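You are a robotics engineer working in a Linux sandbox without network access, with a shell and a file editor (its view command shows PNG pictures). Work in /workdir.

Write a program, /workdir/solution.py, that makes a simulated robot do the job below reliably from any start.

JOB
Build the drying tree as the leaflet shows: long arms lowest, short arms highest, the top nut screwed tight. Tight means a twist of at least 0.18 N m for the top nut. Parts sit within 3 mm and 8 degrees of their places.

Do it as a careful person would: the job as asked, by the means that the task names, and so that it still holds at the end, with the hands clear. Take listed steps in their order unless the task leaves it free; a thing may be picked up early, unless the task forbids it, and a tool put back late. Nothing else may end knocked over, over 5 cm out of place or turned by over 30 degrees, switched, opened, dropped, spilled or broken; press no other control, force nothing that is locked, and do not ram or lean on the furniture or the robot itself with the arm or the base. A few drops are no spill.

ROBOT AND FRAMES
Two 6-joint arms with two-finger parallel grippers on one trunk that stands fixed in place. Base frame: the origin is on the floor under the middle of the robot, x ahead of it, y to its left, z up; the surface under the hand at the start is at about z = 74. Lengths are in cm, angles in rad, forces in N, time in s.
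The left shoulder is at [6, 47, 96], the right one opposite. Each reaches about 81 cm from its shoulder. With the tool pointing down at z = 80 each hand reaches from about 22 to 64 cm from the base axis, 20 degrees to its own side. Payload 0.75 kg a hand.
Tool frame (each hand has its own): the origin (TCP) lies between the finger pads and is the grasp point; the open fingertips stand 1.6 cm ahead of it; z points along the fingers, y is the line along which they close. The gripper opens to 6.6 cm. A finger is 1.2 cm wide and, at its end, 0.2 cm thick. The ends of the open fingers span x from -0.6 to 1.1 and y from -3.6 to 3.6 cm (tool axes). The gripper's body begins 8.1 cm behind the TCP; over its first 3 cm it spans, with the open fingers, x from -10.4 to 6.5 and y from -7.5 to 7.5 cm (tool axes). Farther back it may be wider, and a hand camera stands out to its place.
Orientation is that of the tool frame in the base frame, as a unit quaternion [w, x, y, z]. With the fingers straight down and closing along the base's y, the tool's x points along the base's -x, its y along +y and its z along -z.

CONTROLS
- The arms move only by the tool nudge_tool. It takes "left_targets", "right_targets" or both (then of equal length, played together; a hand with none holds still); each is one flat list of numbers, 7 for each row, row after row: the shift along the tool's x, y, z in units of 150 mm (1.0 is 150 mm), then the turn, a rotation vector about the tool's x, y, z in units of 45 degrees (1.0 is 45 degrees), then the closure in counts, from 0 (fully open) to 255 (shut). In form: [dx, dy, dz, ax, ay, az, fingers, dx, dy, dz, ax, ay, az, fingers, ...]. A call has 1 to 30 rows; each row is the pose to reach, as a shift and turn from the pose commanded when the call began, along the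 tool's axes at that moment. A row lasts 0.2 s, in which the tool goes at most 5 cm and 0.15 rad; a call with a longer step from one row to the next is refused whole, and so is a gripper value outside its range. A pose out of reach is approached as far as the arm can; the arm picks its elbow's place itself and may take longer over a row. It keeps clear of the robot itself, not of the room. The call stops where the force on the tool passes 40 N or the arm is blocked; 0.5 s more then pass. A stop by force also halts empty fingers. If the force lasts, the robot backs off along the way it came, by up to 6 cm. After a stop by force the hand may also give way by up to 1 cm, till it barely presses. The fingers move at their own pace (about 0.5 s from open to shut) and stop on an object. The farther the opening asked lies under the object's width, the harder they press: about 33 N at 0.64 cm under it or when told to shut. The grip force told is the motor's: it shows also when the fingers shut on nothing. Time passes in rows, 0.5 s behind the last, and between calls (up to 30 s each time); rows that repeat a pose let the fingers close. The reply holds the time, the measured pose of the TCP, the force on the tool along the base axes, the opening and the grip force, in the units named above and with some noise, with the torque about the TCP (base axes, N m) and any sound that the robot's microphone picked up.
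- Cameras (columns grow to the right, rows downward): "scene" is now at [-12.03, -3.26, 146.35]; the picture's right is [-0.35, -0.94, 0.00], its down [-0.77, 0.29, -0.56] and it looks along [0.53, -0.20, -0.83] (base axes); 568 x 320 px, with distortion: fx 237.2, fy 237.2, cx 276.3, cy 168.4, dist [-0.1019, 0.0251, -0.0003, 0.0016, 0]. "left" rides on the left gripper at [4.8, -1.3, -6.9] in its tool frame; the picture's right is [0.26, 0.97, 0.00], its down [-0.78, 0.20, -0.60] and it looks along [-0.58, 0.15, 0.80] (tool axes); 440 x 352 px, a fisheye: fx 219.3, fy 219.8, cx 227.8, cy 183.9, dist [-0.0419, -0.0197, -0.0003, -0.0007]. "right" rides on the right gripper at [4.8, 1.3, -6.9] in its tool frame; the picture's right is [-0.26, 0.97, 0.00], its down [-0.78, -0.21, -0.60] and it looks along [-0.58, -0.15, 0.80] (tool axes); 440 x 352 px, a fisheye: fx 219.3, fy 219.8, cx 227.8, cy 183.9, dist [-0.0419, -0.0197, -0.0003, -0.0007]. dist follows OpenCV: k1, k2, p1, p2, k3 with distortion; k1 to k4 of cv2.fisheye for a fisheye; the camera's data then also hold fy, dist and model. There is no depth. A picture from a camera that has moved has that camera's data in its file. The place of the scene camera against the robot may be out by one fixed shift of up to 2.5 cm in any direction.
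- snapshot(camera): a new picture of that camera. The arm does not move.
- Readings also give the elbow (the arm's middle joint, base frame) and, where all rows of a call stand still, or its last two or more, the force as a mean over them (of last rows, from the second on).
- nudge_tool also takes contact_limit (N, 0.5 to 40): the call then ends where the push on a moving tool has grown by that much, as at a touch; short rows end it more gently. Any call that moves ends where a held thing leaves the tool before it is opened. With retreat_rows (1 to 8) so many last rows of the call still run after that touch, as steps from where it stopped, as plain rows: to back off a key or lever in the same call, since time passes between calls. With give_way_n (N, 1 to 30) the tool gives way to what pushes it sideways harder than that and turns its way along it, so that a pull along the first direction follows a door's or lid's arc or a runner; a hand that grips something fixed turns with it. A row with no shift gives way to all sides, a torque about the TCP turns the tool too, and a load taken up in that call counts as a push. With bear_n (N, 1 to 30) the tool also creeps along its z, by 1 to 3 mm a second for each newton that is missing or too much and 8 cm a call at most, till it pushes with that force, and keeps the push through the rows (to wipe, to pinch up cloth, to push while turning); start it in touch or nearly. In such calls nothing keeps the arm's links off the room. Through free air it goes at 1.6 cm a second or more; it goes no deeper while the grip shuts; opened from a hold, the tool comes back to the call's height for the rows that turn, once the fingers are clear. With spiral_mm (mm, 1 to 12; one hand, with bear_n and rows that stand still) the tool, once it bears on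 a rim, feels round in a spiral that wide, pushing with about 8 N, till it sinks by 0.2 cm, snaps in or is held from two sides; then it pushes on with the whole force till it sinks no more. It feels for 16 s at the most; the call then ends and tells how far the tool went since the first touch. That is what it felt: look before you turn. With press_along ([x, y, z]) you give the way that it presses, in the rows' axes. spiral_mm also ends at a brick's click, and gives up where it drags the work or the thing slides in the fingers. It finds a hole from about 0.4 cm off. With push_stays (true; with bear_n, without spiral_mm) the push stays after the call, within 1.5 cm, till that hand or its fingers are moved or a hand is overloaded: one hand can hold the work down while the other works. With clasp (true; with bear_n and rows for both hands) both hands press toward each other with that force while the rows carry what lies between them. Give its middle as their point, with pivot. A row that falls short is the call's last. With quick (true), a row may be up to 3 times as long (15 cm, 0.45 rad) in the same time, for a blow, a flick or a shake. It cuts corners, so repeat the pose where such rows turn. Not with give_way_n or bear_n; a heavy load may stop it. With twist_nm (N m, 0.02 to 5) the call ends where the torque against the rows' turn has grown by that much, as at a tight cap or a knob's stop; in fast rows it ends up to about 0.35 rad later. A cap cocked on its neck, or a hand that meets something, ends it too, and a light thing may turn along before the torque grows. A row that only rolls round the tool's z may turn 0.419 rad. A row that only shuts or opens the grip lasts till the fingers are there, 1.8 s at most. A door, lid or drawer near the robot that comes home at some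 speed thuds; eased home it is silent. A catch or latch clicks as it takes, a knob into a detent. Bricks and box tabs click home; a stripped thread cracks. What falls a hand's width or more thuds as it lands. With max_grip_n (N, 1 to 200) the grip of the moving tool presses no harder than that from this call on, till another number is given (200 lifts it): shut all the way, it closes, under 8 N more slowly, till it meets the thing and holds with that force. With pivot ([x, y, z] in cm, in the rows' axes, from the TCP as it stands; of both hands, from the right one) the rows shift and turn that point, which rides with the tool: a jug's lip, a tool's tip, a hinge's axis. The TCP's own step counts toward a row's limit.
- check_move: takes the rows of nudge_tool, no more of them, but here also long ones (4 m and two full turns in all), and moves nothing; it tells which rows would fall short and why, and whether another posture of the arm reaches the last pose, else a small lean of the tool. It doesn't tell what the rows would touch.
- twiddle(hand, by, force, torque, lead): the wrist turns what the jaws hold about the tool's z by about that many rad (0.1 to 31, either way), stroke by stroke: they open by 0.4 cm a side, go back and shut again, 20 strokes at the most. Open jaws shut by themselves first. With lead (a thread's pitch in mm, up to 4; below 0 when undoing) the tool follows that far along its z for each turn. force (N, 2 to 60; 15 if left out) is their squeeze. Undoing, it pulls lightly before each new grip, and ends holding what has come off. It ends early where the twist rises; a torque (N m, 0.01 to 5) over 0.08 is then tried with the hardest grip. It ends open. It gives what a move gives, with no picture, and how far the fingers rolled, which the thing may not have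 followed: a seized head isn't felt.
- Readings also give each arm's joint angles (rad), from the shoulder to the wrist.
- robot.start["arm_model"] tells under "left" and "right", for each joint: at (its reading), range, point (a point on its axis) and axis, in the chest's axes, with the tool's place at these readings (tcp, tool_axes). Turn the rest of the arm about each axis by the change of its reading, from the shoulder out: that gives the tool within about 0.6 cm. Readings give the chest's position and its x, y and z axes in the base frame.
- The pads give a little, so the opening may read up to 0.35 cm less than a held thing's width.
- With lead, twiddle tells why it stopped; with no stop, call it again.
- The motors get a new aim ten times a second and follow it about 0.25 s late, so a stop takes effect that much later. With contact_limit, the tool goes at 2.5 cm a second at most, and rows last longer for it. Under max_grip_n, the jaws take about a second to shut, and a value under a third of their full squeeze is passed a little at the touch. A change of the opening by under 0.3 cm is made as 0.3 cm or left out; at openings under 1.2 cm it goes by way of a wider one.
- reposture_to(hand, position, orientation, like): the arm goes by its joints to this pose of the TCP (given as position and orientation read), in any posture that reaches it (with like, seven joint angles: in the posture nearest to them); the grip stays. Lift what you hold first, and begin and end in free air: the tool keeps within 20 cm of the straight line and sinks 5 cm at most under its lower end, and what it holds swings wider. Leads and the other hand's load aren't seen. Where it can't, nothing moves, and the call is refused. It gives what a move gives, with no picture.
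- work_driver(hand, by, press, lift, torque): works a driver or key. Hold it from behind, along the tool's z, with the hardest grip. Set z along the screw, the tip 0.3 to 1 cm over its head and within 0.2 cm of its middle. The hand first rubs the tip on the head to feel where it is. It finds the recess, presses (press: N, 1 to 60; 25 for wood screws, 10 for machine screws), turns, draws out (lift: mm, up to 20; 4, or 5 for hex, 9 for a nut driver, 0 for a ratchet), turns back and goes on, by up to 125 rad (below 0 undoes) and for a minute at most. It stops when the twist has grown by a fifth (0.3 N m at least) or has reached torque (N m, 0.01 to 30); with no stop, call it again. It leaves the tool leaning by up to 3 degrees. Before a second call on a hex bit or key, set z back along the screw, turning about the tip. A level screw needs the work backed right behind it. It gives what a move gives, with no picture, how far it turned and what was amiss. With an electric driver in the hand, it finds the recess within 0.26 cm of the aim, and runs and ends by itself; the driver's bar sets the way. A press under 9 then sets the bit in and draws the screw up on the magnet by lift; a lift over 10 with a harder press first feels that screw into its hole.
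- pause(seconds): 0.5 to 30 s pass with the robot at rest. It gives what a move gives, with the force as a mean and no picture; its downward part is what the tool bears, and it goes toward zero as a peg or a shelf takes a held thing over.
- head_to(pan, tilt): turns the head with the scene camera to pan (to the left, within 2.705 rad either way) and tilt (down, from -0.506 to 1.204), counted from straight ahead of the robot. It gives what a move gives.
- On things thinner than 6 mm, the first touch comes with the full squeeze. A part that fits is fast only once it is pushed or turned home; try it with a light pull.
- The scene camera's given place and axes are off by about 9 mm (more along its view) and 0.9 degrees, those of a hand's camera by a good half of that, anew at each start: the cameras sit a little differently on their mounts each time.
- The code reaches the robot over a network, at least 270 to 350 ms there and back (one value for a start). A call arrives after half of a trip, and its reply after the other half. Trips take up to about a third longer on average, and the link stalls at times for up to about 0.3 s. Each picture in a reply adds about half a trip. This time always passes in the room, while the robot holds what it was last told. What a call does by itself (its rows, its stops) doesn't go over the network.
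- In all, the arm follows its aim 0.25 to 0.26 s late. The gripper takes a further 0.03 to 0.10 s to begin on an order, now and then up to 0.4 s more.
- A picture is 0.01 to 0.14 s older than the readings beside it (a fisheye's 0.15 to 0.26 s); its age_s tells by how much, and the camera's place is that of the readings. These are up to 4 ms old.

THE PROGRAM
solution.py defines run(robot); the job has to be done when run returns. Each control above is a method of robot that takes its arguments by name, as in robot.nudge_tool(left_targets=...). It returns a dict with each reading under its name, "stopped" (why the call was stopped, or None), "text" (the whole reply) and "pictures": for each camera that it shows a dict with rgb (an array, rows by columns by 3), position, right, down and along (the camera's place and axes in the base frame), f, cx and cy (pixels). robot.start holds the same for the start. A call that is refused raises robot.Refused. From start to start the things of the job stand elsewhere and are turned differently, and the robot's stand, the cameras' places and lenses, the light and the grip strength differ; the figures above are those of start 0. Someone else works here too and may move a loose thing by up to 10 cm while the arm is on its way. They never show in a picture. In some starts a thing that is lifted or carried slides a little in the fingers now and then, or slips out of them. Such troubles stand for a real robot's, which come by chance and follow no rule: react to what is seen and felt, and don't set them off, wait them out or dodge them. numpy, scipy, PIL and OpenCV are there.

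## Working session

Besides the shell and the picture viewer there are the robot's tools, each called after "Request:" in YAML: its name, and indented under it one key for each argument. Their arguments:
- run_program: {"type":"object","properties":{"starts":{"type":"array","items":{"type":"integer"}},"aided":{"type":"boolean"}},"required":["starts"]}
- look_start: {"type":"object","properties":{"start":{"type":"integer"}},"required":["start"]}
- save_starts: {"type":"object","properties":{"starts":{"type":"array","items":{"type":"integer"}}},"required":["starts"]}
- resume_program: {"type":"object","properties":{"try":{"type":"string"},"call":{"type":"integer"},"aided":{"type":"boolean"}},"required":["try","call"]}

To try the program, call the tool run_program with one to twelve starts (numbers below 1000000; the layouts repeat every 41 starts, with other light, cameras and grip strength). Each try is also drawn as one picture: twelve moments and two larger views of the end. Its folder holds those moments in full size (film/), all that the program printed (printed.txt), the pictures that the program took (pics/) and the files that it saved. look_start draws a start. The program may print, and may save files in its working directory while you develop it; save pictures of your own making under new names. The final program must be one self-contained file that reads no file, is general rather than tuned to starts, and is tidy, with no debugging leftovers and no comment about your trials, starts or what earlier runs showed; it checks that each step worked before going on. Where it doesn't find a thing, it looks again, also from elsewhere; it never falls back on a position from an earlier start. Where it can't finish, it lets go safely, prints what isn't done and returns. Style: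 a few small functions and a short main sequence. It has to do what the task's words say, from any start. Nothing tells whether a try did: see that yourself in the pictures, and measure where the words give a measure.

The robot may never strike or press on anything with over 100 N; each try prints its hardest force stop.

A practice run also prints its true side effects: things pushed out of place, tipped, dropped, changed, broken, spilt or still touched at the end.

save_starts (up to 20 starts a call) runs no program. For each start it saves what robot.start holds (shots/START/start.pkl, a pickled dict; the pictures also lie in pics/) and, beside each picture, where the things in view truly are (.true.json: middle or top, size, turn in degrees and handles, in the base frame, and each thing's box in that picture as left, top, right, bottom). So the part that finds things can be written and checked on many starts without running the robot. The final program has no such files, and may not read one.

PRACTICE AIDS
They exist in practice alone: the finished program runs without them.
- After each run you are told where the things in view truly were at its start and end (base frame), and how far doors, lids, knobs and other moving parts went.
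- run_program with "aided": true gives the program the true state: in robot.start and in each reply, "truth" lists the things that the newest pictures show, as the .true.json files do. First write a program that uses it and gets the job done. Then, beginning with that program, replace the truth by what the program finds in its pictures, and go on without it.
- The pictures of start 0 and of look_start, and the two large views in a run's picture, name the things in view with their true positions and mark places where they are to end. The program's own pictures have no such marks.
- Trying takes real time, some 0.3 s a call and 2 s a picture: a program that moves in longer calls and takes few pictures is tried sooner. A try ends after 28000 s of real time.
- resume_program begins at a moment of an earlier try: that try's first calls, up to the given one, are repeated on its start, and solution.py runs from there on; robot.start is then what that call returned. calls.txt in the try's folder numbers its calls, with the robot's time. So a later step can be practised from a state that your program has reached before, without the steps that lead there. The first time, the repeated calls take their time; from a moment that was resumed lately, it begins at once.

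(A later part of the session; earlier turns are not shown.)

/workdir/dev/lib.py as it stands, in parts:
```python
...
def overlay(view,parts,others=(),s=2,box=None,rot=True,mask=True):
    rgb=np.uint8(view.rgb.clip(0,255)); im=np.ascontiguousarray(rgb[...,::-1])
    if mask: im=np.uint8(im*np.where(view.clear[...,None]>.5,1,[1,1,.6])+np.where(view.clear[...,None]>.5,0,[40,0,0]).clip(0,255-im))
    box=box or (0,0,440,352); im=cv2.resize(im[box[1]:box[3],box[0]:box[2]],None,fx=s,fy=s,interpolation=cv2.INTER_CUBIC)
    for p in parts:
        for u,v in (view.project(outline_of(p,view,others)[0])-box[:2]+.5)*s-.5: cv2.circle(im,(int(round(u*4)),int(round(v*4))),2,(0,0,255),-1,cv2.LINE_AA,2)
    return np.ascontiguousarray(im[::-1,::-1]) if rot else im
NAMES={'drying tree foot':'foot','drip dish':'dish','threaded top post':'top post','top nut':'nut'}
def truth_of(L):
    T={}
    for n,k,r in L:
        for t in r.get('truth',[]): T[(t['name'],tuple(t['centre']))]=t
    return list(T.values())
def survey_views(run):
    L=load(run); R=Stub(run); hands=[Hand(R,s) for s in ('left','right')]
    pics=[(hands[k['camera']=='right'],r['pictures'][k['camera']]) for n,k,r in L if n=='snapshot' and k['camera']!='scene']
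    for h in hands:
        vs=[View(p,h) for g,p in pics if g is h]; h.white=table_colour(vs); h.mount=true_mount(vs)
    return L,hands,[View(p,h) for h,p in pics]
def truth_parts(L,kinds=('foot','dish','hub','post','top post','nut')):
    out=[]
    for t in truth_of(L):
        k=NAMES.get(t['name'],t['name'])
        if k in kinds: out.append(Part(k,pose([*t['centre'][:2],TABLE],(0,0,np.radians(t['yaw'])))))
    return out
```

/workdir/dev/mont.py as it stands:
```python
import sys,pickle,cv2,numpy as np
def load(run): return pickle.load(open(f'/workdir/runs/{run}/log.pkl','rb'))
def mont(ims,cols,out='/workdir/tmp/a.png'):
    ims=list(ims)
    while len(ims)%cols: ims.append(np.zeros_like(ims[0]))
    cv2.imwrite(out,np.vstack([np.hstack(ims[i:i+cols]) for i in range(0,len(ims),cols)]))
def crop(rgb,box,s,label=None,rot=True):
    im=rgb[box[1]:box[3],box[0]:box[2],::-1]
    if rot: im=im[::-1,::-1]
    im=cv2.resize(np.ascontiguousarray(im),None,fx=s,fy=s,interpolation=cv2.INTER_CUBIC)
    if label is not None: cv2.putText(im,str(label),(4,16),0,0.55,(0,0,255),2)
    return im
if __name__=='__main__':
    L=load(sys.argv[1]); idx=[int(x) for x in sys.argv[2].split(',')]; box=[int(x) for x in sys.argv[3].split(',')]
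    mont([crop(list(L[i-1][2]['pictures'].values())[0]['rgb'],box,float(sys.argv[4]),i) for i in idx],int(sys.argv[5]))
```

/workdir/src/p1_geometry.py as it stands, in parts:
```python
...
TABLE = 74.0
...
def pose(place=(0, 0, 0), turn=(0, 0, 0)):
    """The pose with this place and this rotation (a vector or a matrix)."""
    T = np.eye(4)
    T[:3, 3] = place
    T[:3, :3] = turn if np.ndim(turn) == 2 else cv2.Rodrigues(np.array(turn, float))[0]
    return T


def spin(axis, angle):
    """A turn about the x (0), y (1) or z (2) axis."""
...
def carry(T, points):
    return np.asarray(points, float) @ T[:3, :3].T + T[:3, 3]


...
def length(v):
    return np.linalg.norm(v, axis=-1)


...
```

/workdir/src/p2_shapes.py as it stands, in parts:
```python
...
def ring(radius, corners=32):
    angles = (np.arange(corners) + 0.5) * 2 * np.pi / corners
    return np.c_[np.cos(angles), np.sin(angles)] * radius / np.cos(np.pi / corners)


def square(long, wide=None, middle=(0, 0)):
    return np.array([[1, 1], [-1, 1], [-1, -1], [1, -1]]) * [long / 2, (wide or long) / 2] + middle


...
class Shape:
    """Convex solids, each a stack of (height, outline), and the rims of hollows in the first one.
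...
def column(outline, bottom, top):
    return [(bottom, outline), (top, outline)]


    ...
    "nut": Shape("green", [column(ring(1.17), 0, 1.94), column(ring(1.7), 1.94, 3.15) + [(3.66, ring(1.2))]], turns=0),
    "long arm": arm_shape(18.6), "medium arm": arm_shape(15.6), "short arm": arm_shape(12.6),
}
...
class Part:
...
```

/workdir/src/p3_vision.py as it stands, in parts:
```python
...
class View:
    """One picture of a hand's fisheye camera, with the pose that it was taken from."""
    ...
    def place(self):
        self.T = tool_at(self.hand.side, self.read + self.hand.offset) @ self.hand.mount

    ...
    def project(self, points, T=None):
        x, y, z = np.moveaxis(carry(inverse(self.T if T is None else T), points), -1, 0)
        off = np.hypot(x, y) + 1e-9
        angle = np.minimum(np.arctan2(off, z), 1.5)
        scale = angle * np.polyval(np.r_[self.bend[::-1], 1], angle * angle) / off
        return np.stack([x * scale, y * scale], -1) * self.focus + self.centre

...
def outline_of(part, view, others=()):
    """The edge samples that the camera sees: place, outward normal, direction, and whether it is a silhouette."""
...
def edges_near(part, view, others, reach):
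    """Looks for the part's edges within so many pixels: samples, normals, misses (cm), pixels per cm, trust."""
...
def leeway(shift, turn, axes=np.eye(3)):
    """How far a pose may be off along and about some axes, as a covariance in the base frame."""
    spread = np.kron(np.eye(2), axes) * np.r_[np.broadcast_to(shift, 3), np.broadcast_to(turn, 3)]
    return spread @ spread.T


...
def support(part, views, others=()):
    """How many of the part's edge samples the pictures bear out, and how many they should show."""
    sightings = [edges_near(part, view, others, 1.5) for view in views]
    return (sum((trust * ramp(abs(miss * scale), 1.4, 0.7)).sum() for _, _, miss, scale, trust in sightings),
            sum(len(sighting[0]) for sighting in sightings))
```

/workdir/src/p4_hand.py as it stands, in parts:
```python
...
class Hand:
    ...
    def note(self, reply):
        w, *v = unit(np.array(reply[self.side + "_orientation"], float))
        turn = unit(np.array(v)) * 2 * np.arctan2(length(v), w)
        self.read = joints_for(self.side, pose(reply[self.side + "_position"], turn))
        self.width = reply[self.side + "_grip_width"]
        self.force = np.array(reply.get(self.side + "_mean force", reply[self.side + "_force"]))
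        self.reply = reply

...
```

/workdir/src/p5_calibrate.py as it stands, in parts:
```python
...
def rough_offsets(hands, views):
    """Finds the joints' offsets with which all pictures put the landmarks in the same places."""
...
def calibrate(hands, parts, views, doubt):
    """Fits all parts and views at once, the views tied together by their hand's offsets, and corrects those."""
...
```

View /workdir/tmp/a.png

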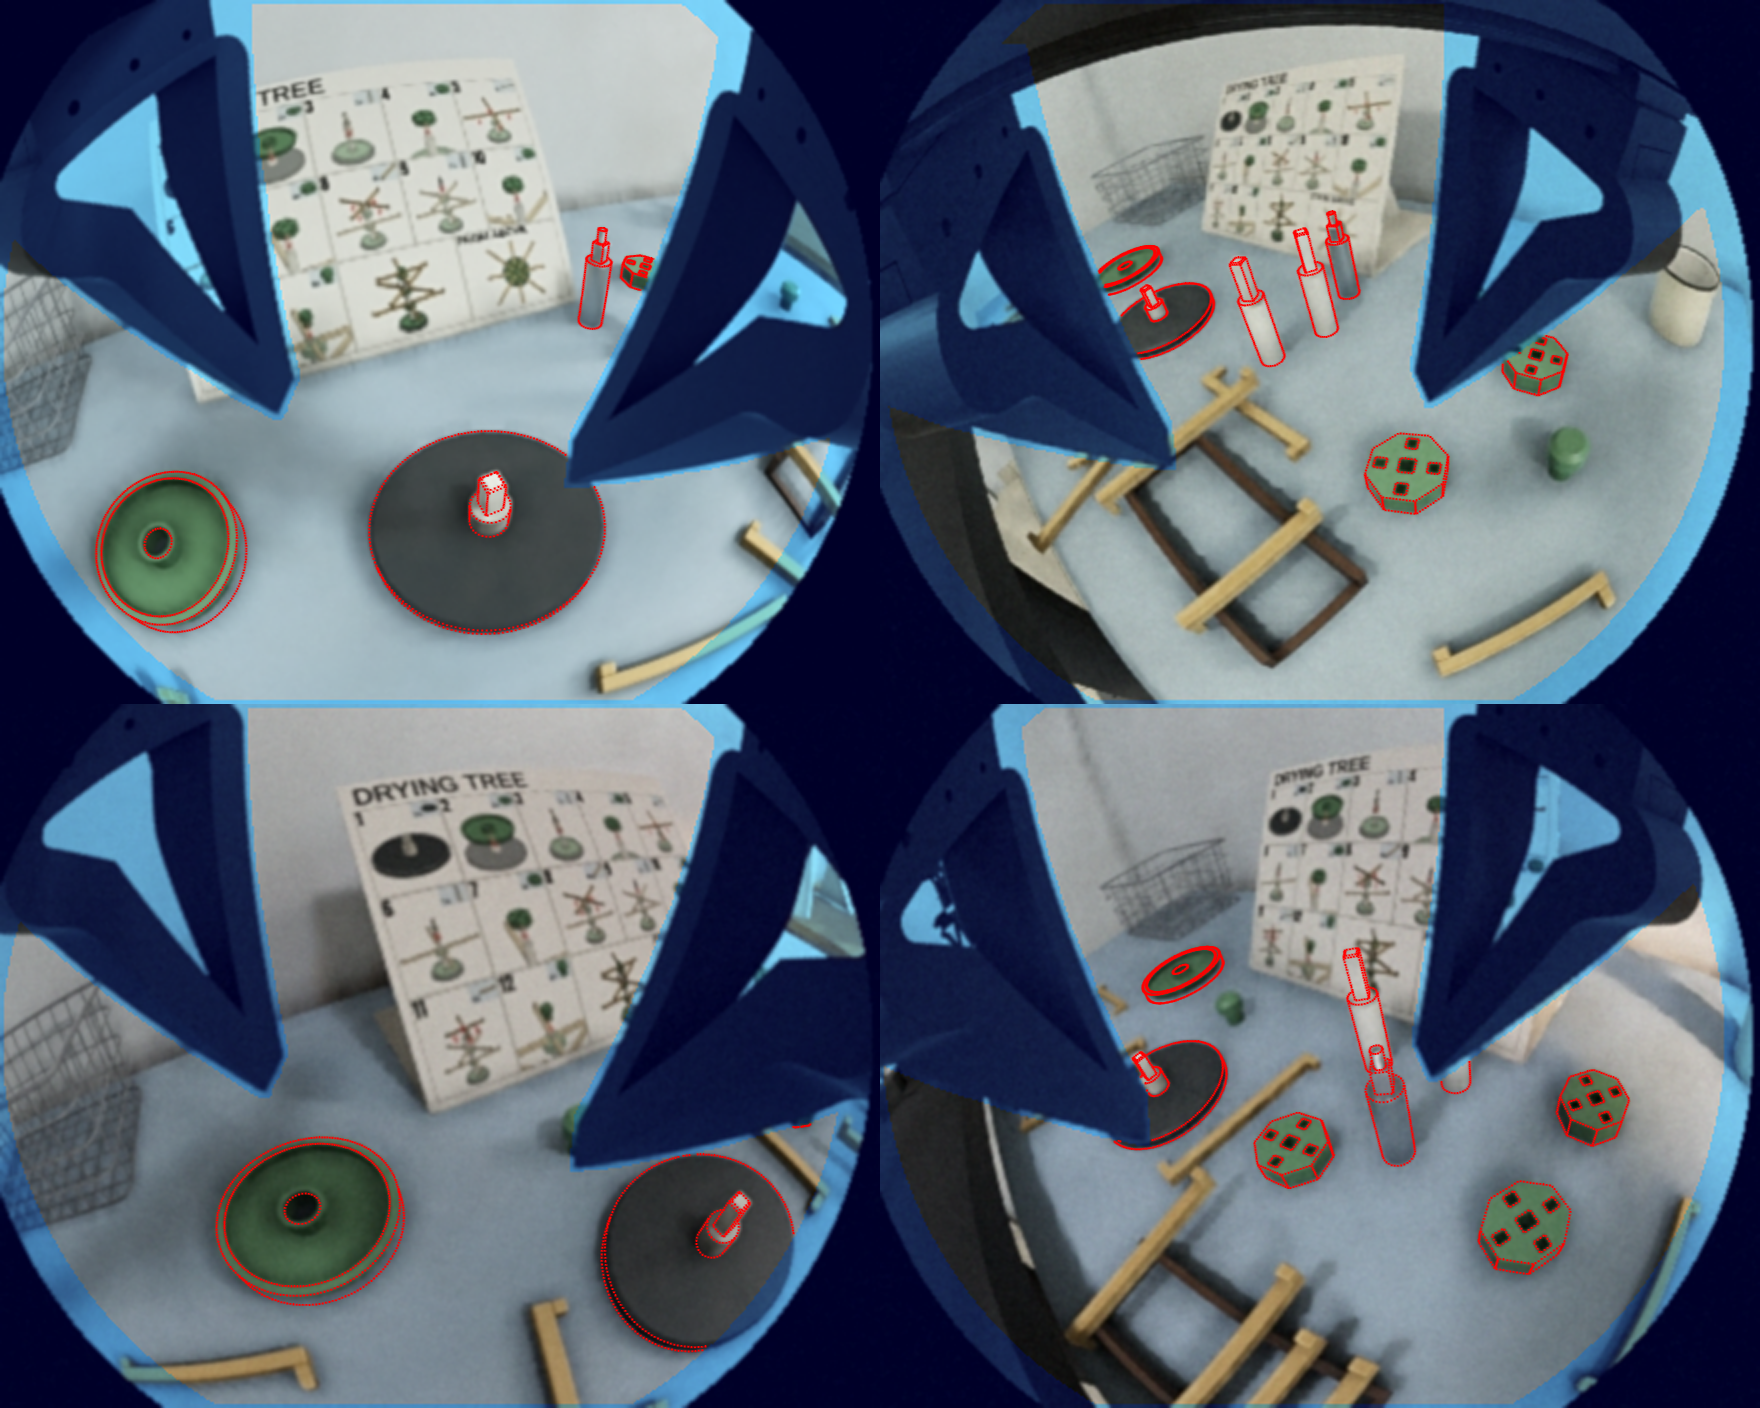

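```bash
cd /workdir && cat > tmp/t.py <<'E'
exec(open('/workdir/dev/lib.py').read())
L,hands,views=survey_views('009_start17'); rough_offsets(hands,views); P=truth_parts(L)
for d in (.5,.2): calibrate(hands,P,views,d)
L2=load('006_start17'); V={}
for i,(n,k,r) in enumerate(L2):
    if n=='snapshot' and k['camera']!='scene': h=hands[k['camera']=='right']; V[i+1]=View(r['pictures'][h.side],h)
print(list(V))
def near(v,c,h,s):
    u=np.clip(v.project(np.array(c,float)),h,[440-h,352-h]).astype(int); return cv2.resize(crop(np.uint8(v.rgb),(u[0]-h,u[1]-h,u[0]+h,u[1]+h),s),(440,440))
d=[p for p in P if p.kind=='dish'][0].middle
mont([near(V[i],d,110,2) for i in (46,48)]+[near(views[i],d,55,4) for i in (8,2)]+[near(V[i],(52.5,-43.6,76),45,5) for i in (14,16,18)]+[near(V[39],(33,0,74.6),130,2)],4)
E
python3 tmp/t.py
```

```text
[4, 6, 8, 10, 14, 16, 18, 22, 24, 27, 29, 33, 35, 37, 39, 41, 46, 48, 52, 54, 56, 58, 62, 64, 66, 68]
```

View /workdir/tmp/a.png

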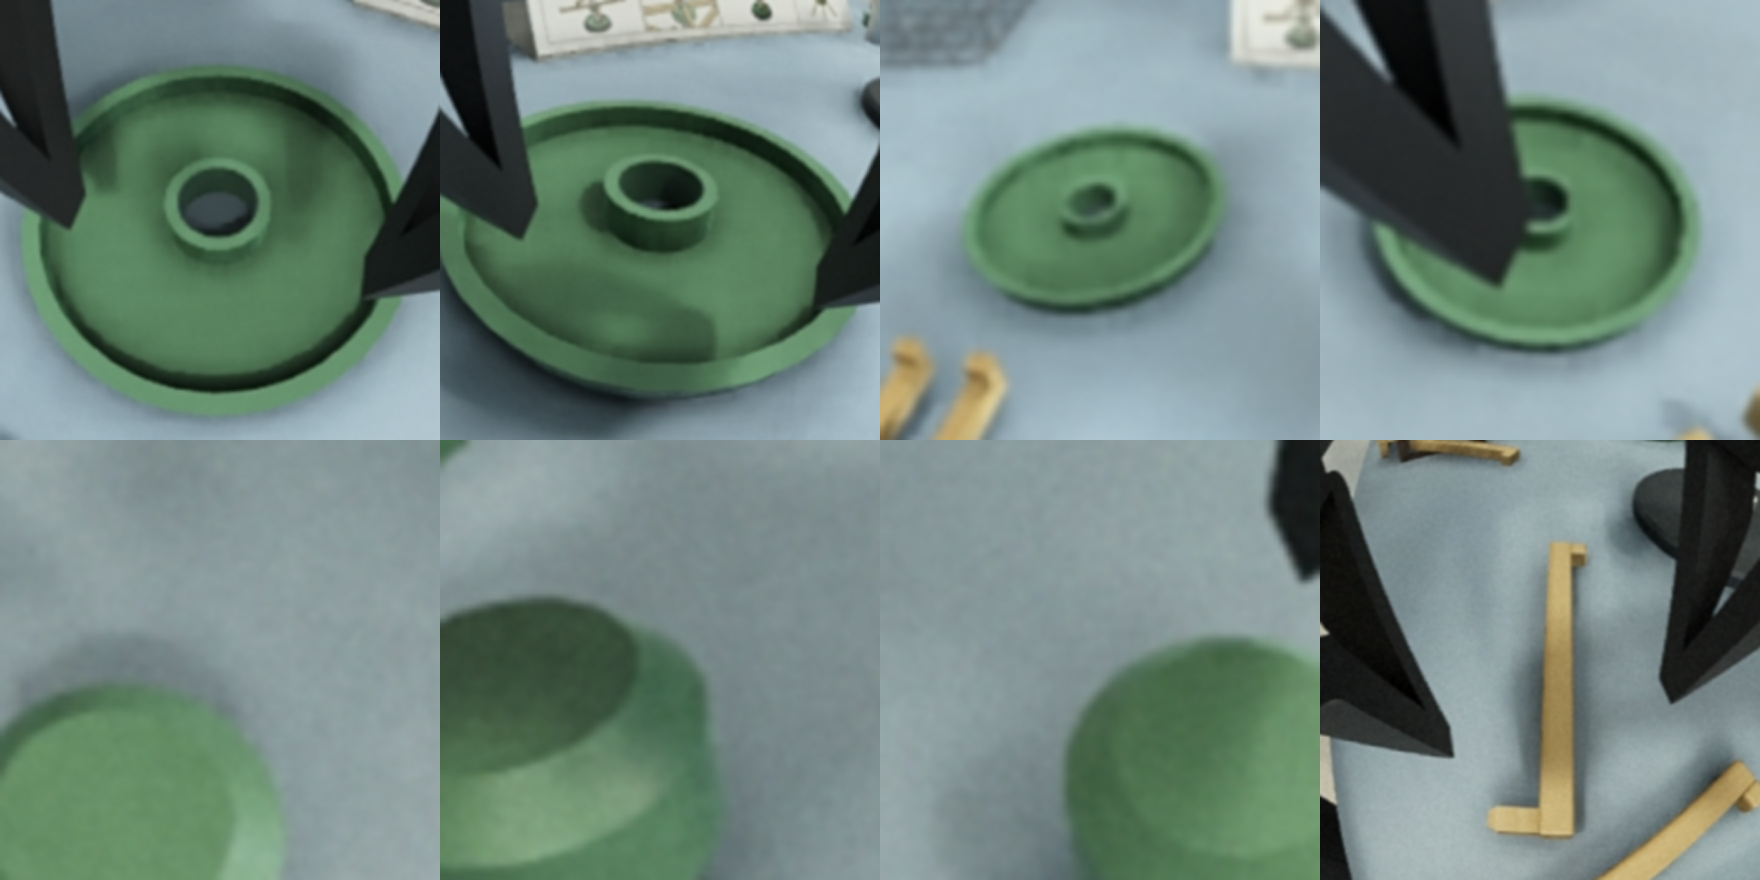

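```bash
cd /workdir && cat > dev/dims.py <<'E'
exec(open('/workdir/dev/lib.py').read())
import copy
L,hands,views=survey_views('009_start17'); rough_offsets(hands,views); P=truth_parts(L)
for p in P:
    if 'post' in p.kind: p.T=p.T@spin(2,np.pi/4)
for d in (.5,.2): calibrate(hands,P,views,d)
L2=load('006_start17'); V={}
for i,(n,k,r) in enumerate(L2):
    if n=='snapshot' and k['camera']!='scene':
        h=hands[k['camera']=='right']; h.width=[x[2][h.side+'_grip_width'] for x in L2[:i] if h.side+'_grip_width' in x[2]][-1]; V[i+1]=View(r['pictures'][h.side],h)
for t in truth_of(L2)+truth_of(L):
    if t['name'] in('top nut','short arm'): print(t)
def tune(fn,par,free,part,vs,others,lee):
    par=dict(par); ims=[]
    def score(par,keep=False):
        part.shape=fn(**par); T=part.T; Ts=[v.T for v in vs]
        fit([part],vs,[lee],[VIEW_LEEWAY]*len(vs),others,reaches=(1.5,1.5))
        S=[edges_near(part,v,others,2) for v in vs]; s=sum((t*np.exp(-(m*sc/.7)**2)).sum() for _,_,m,sc,t in S)/sum(len(x[0]) for x in S)
        if not keep:
            part.T=T
            for v,t in zip(vs,Ts): v.T=t
        return s
    part.shape=fn(**par); fit([part],vs,[lee],[VIEW_LEEWAY*3]*len(vs),others,reaches=(14,10,6,4,2.5,1.5))
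    for st in (.12,.06,.03,.015):
        best=score(par,True)
        for k in free*2:
            for sg in (1,-1):
                while True:
                    q={**par,k:par[k]+sg*st}
                    try: s=score(q)
                    except Exception: break
                    if s>best: best,par=s,q
                    else: break
    print(part.kind,{k:round(v,3) for k,v in par.items()},round(score(par,True),3),part.T[:3,3])
    for v in vs[:3]:
        uv=v.project(carry(part.T,part.shape.points)); h=int(min(max(np.ptp(uv,axis=0))/2+8,170)); c=np.clip((uv.min(0)+uv.max(0))/2,h,[440-h,352-h]).astype(int)
        ims.append(cv2.resize(overlay(v,[part],others,s=int(np.ceil(200/h)),box=[c[0]-h,c[1]-h,c[0]+h,c[1]+h]),(330,330),interpolation=cv2.INTER_AREA))
    return ims+[np.zeros_like(ims[0])]*(3-len(ims))
def good(part,n=5): return sorted(views,key=lambda v:-len(outline_of(part,v,P)[0])/length(v.eye-part.middle))[:n]
get=lambda k:[p for p in P if p.kind==k]; flat=leeway((1,1,.01),(.002,.002,.2)); ims=[]
p=get('dish')[0]
ims+=tune(lambda R0,R,h,Ri,H,ri,rc,hc:Shape('green',[[(0,ring(R0,64)),(h,ring(R,64)),(H,ring(Ri,64))]],[(hc,ring(ri)),(hc,ring(rc))],0),dict(R0=6.2,R=7.1,h=1.3,Ri=6.55,H=1.7,ri=1.37,rc=1.8,hc=1.7),['R0','h','Ri','H','ri','rc','hc'],p,[V[46],V[48]]+good(p,4),P,flat)
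p=Part('nut',pose((52.6,-45,TABLE))); vs=good(p,5); fit([p],vs,[flat*9],[VIEW_LEEWAY*.01]*5,reaches=(14,10,6,4,2))
ims+=tune(lambda r,h,R,H,top,rt:Shape('green',[column(ring(r),0,h),column(ring(R),h,H)+[(top,ring(rt))]],turns=0),dict(r=1.17,h=1.94,R=1.7,H=3.15,top=3.66,rt=1.2),['r','h','R','H','top','rt'],p,[V[14],V[16],V[18]]+vs,P,flat)
p=get('post')[0]
ims+=tune(lambda r,H,s,c,t:Shape('pale',[column(ring(r),0,H),peg(s,H,12.3,c,t)]),dict(r=1.3,H=8.,s=1.2,c=.1,t=.15),['r','H','s','c','t'],p,[V[22],V[24]]+good(p,3),P,flat)
p=get('top post')[0]
ims+=tune(lambda r,H,s,S,t:Shape('pale',[column(ring(r),0,H),column(square(s),H,S),column(ring(t,16),S,10.9)]),dict(r=1.3,H=7.5,s=1.2,S=9.5,t=.4),['r','H','s','S','t'],p,[V[27],V[29]]+good(p,3),P,flat)
p=get('foot')[0]
ims+=tune(lambda D,r,H,s,c,t:Shape('dark',[column(ring(8,64),0,D),column(ring(r),D,H),peg(s,H,5.8,c,t)]),dict(D=1.,r=1.3,H=3.,s=1.2,c=.1,t=.15),['D','r','H','s','c','t'],p,good(p,3)+[V[33],V[35]],P,flat)
best=None
for roll in (1.5708,-1.5708):
    p=Part('medium arm',pose((33.4,-.4,74.6),(0,0,np.radians(69)))@spin(0,roll)@pose((-7.2,0,-.05))); vs=good(p,5); fit([p],vs,[flat],[VIEW_LEEWAY*.01]*5,reaches=(10,6,4,2)); s=np.divide(*support(p,vs))
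    if best is None or s>best[0]: best=(s,p,vs)
s,p,vs=best
ims+=tune(lambda w,h,px,s,pl,c,t,tl,tw,th:Shape('wood',[column(square(15.6,w,(7.8-px,0)),0,h),peg(s,0,-pl,c,t),column(square(tl,tw,(15.6-px-tl/2,0)),h,h+th)],turns=1),dict(w=1.2,h=1.2,px=.6,s=.9,pl=1.9,c=.2,t=.3,tl=.8,tw=1.2,th=.8),['w','h','px','s','pl','c','t','tl','tw','th'],p,[V[39],V[41]]+vs,P,flat)
mont(ims,6)
E
time python3 dev/dims.py
```

```text
dish {'R0': 6.38, 'R': 7.1, 'h': 1.15, 'Ri': 6.715, 'H': 1.7, 'ri': 1.385, 'rc': 1.86, 'hc': 1.7} 0.627 [57.04 31.55 73.96]
nut {'r': 1.125, 'h': 1.97, 'R': 1.67, 'H': 3.15, 'top': 3.705, 'rt': 1.2} 0.458 [ 55.75 -45.14  74.03]
post {'r': 1.3, 'H': 7.595, 's': 1.2, 'c': 0.07, 't': 0.09} 0.595 [ 53.74 -13.93  74.01]
top post {'r': 1.285, 'H': 7.5, 's': 1.125, 'S': 9.635, 't': 0.4} 0.575 [ 67.19 -13.98  74.  ]
foot {'D': 0.88, 'r': 1.3, 'H': 2.985, 's': 1.23, 'c': 0.04, 't': 0.24} 0.789 [50.84  7.38 74.04]
medium arm {'w': 1.11, 'h': 1.11, 'px': 0.54, 's': 0.93, 'pl': 1.84, 'c': 0.185, 't': 0.24, 'tl': 0.95, 'tw': 0.87, 'th': 0.89} 0.699 [30.68 -7.14 74.59]
real	0m29.664s
user	0m29.867s
sys	0m0.216s
```

View /workdir/tmp/a.png

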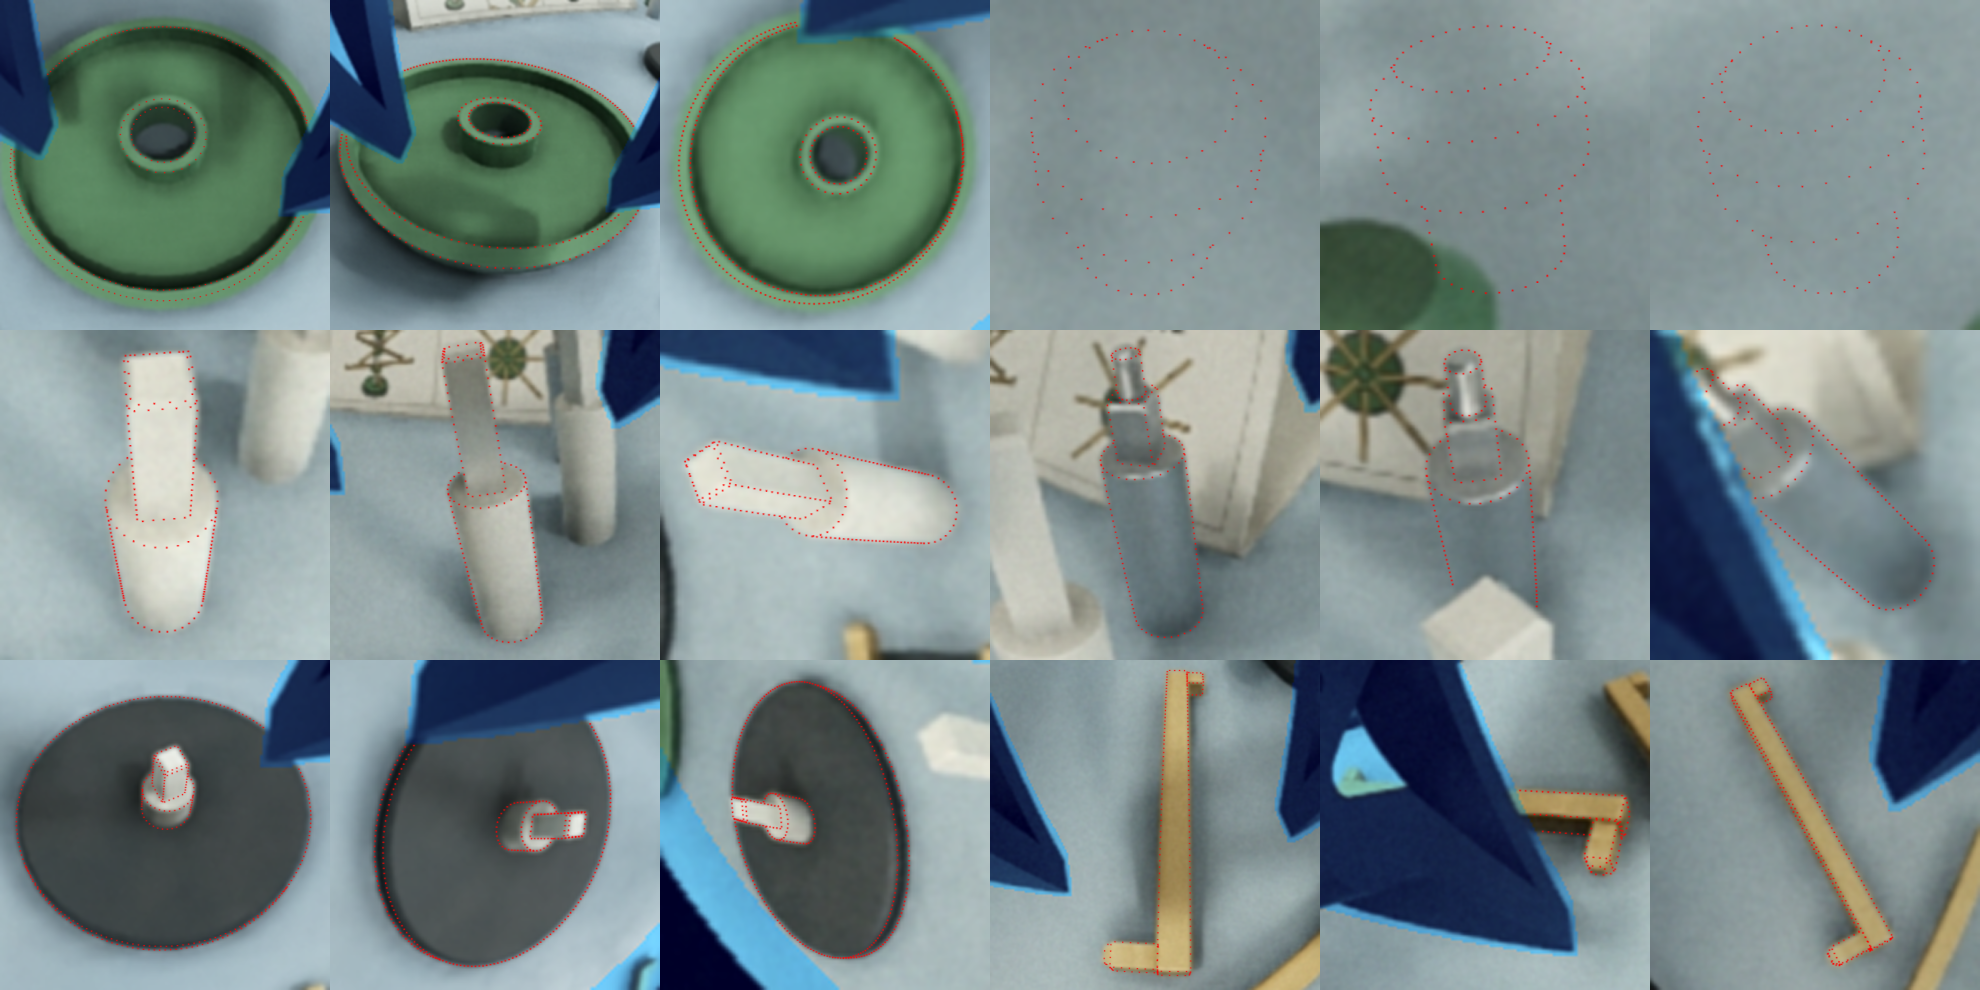

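```bash
cd /workdir && python3 - <<'E'
s=open('dev/dims.py').read(); s=s[:s.index("p=get('dish')[0]")]
s+='''
p=get('dish')[0]; T0=p.T; vs=[V[46],V[48]]+good(p,4)
for init in (dict(R0=6.2,R=7.1,h=1.4,Ri=6.3,H=1.7,ri=1.37,rc=1.8,hc=1.7),dict(R0=6.4,R=7.2,h=1.3,Ri=6.5,H=1.75,ri=1.4,rc=1.85,hc=1.7)):
    p.T=T0
    for v in vs: v.place()
    ims+=tune(lambda R0,R,h,Ri,H,ri,rc,hc:Shape('green',[[(0,ring(R0,64)),(h,ring(R,64)),(H,ring(Ri,64))]],[(hc,ring(ri)),(hc,ring(rc))],0),init,['R0','R','h','Ri','H','ri','rc','hc'],p,vs,P,flat)
mont([cv2.resize(i,None,fx=1.6,fy=1.6) for i in ims],3)
'''
open('tmp/t.py','w').write(s)
E
python3 tmp/t.py
```

```text
dish {'R0': 6.71, 'R': 7.145, 'h': 1.355, 'Ri': 6.42, 'H': 1.34, 'ri': 1.355, 'rc': 1.815, 'hc': 1.655} 0.842 [56.21 31.19 73.97]
dish {'R0': 6.73, 'R': 7.275, 'h': 1.51, 'Ri': 6.53, 'H': 1.51, 'ri': 1.385, 'rc': 1.85, 'hc': 1.82} 0.842 [56.52 31.3  73.97]
```

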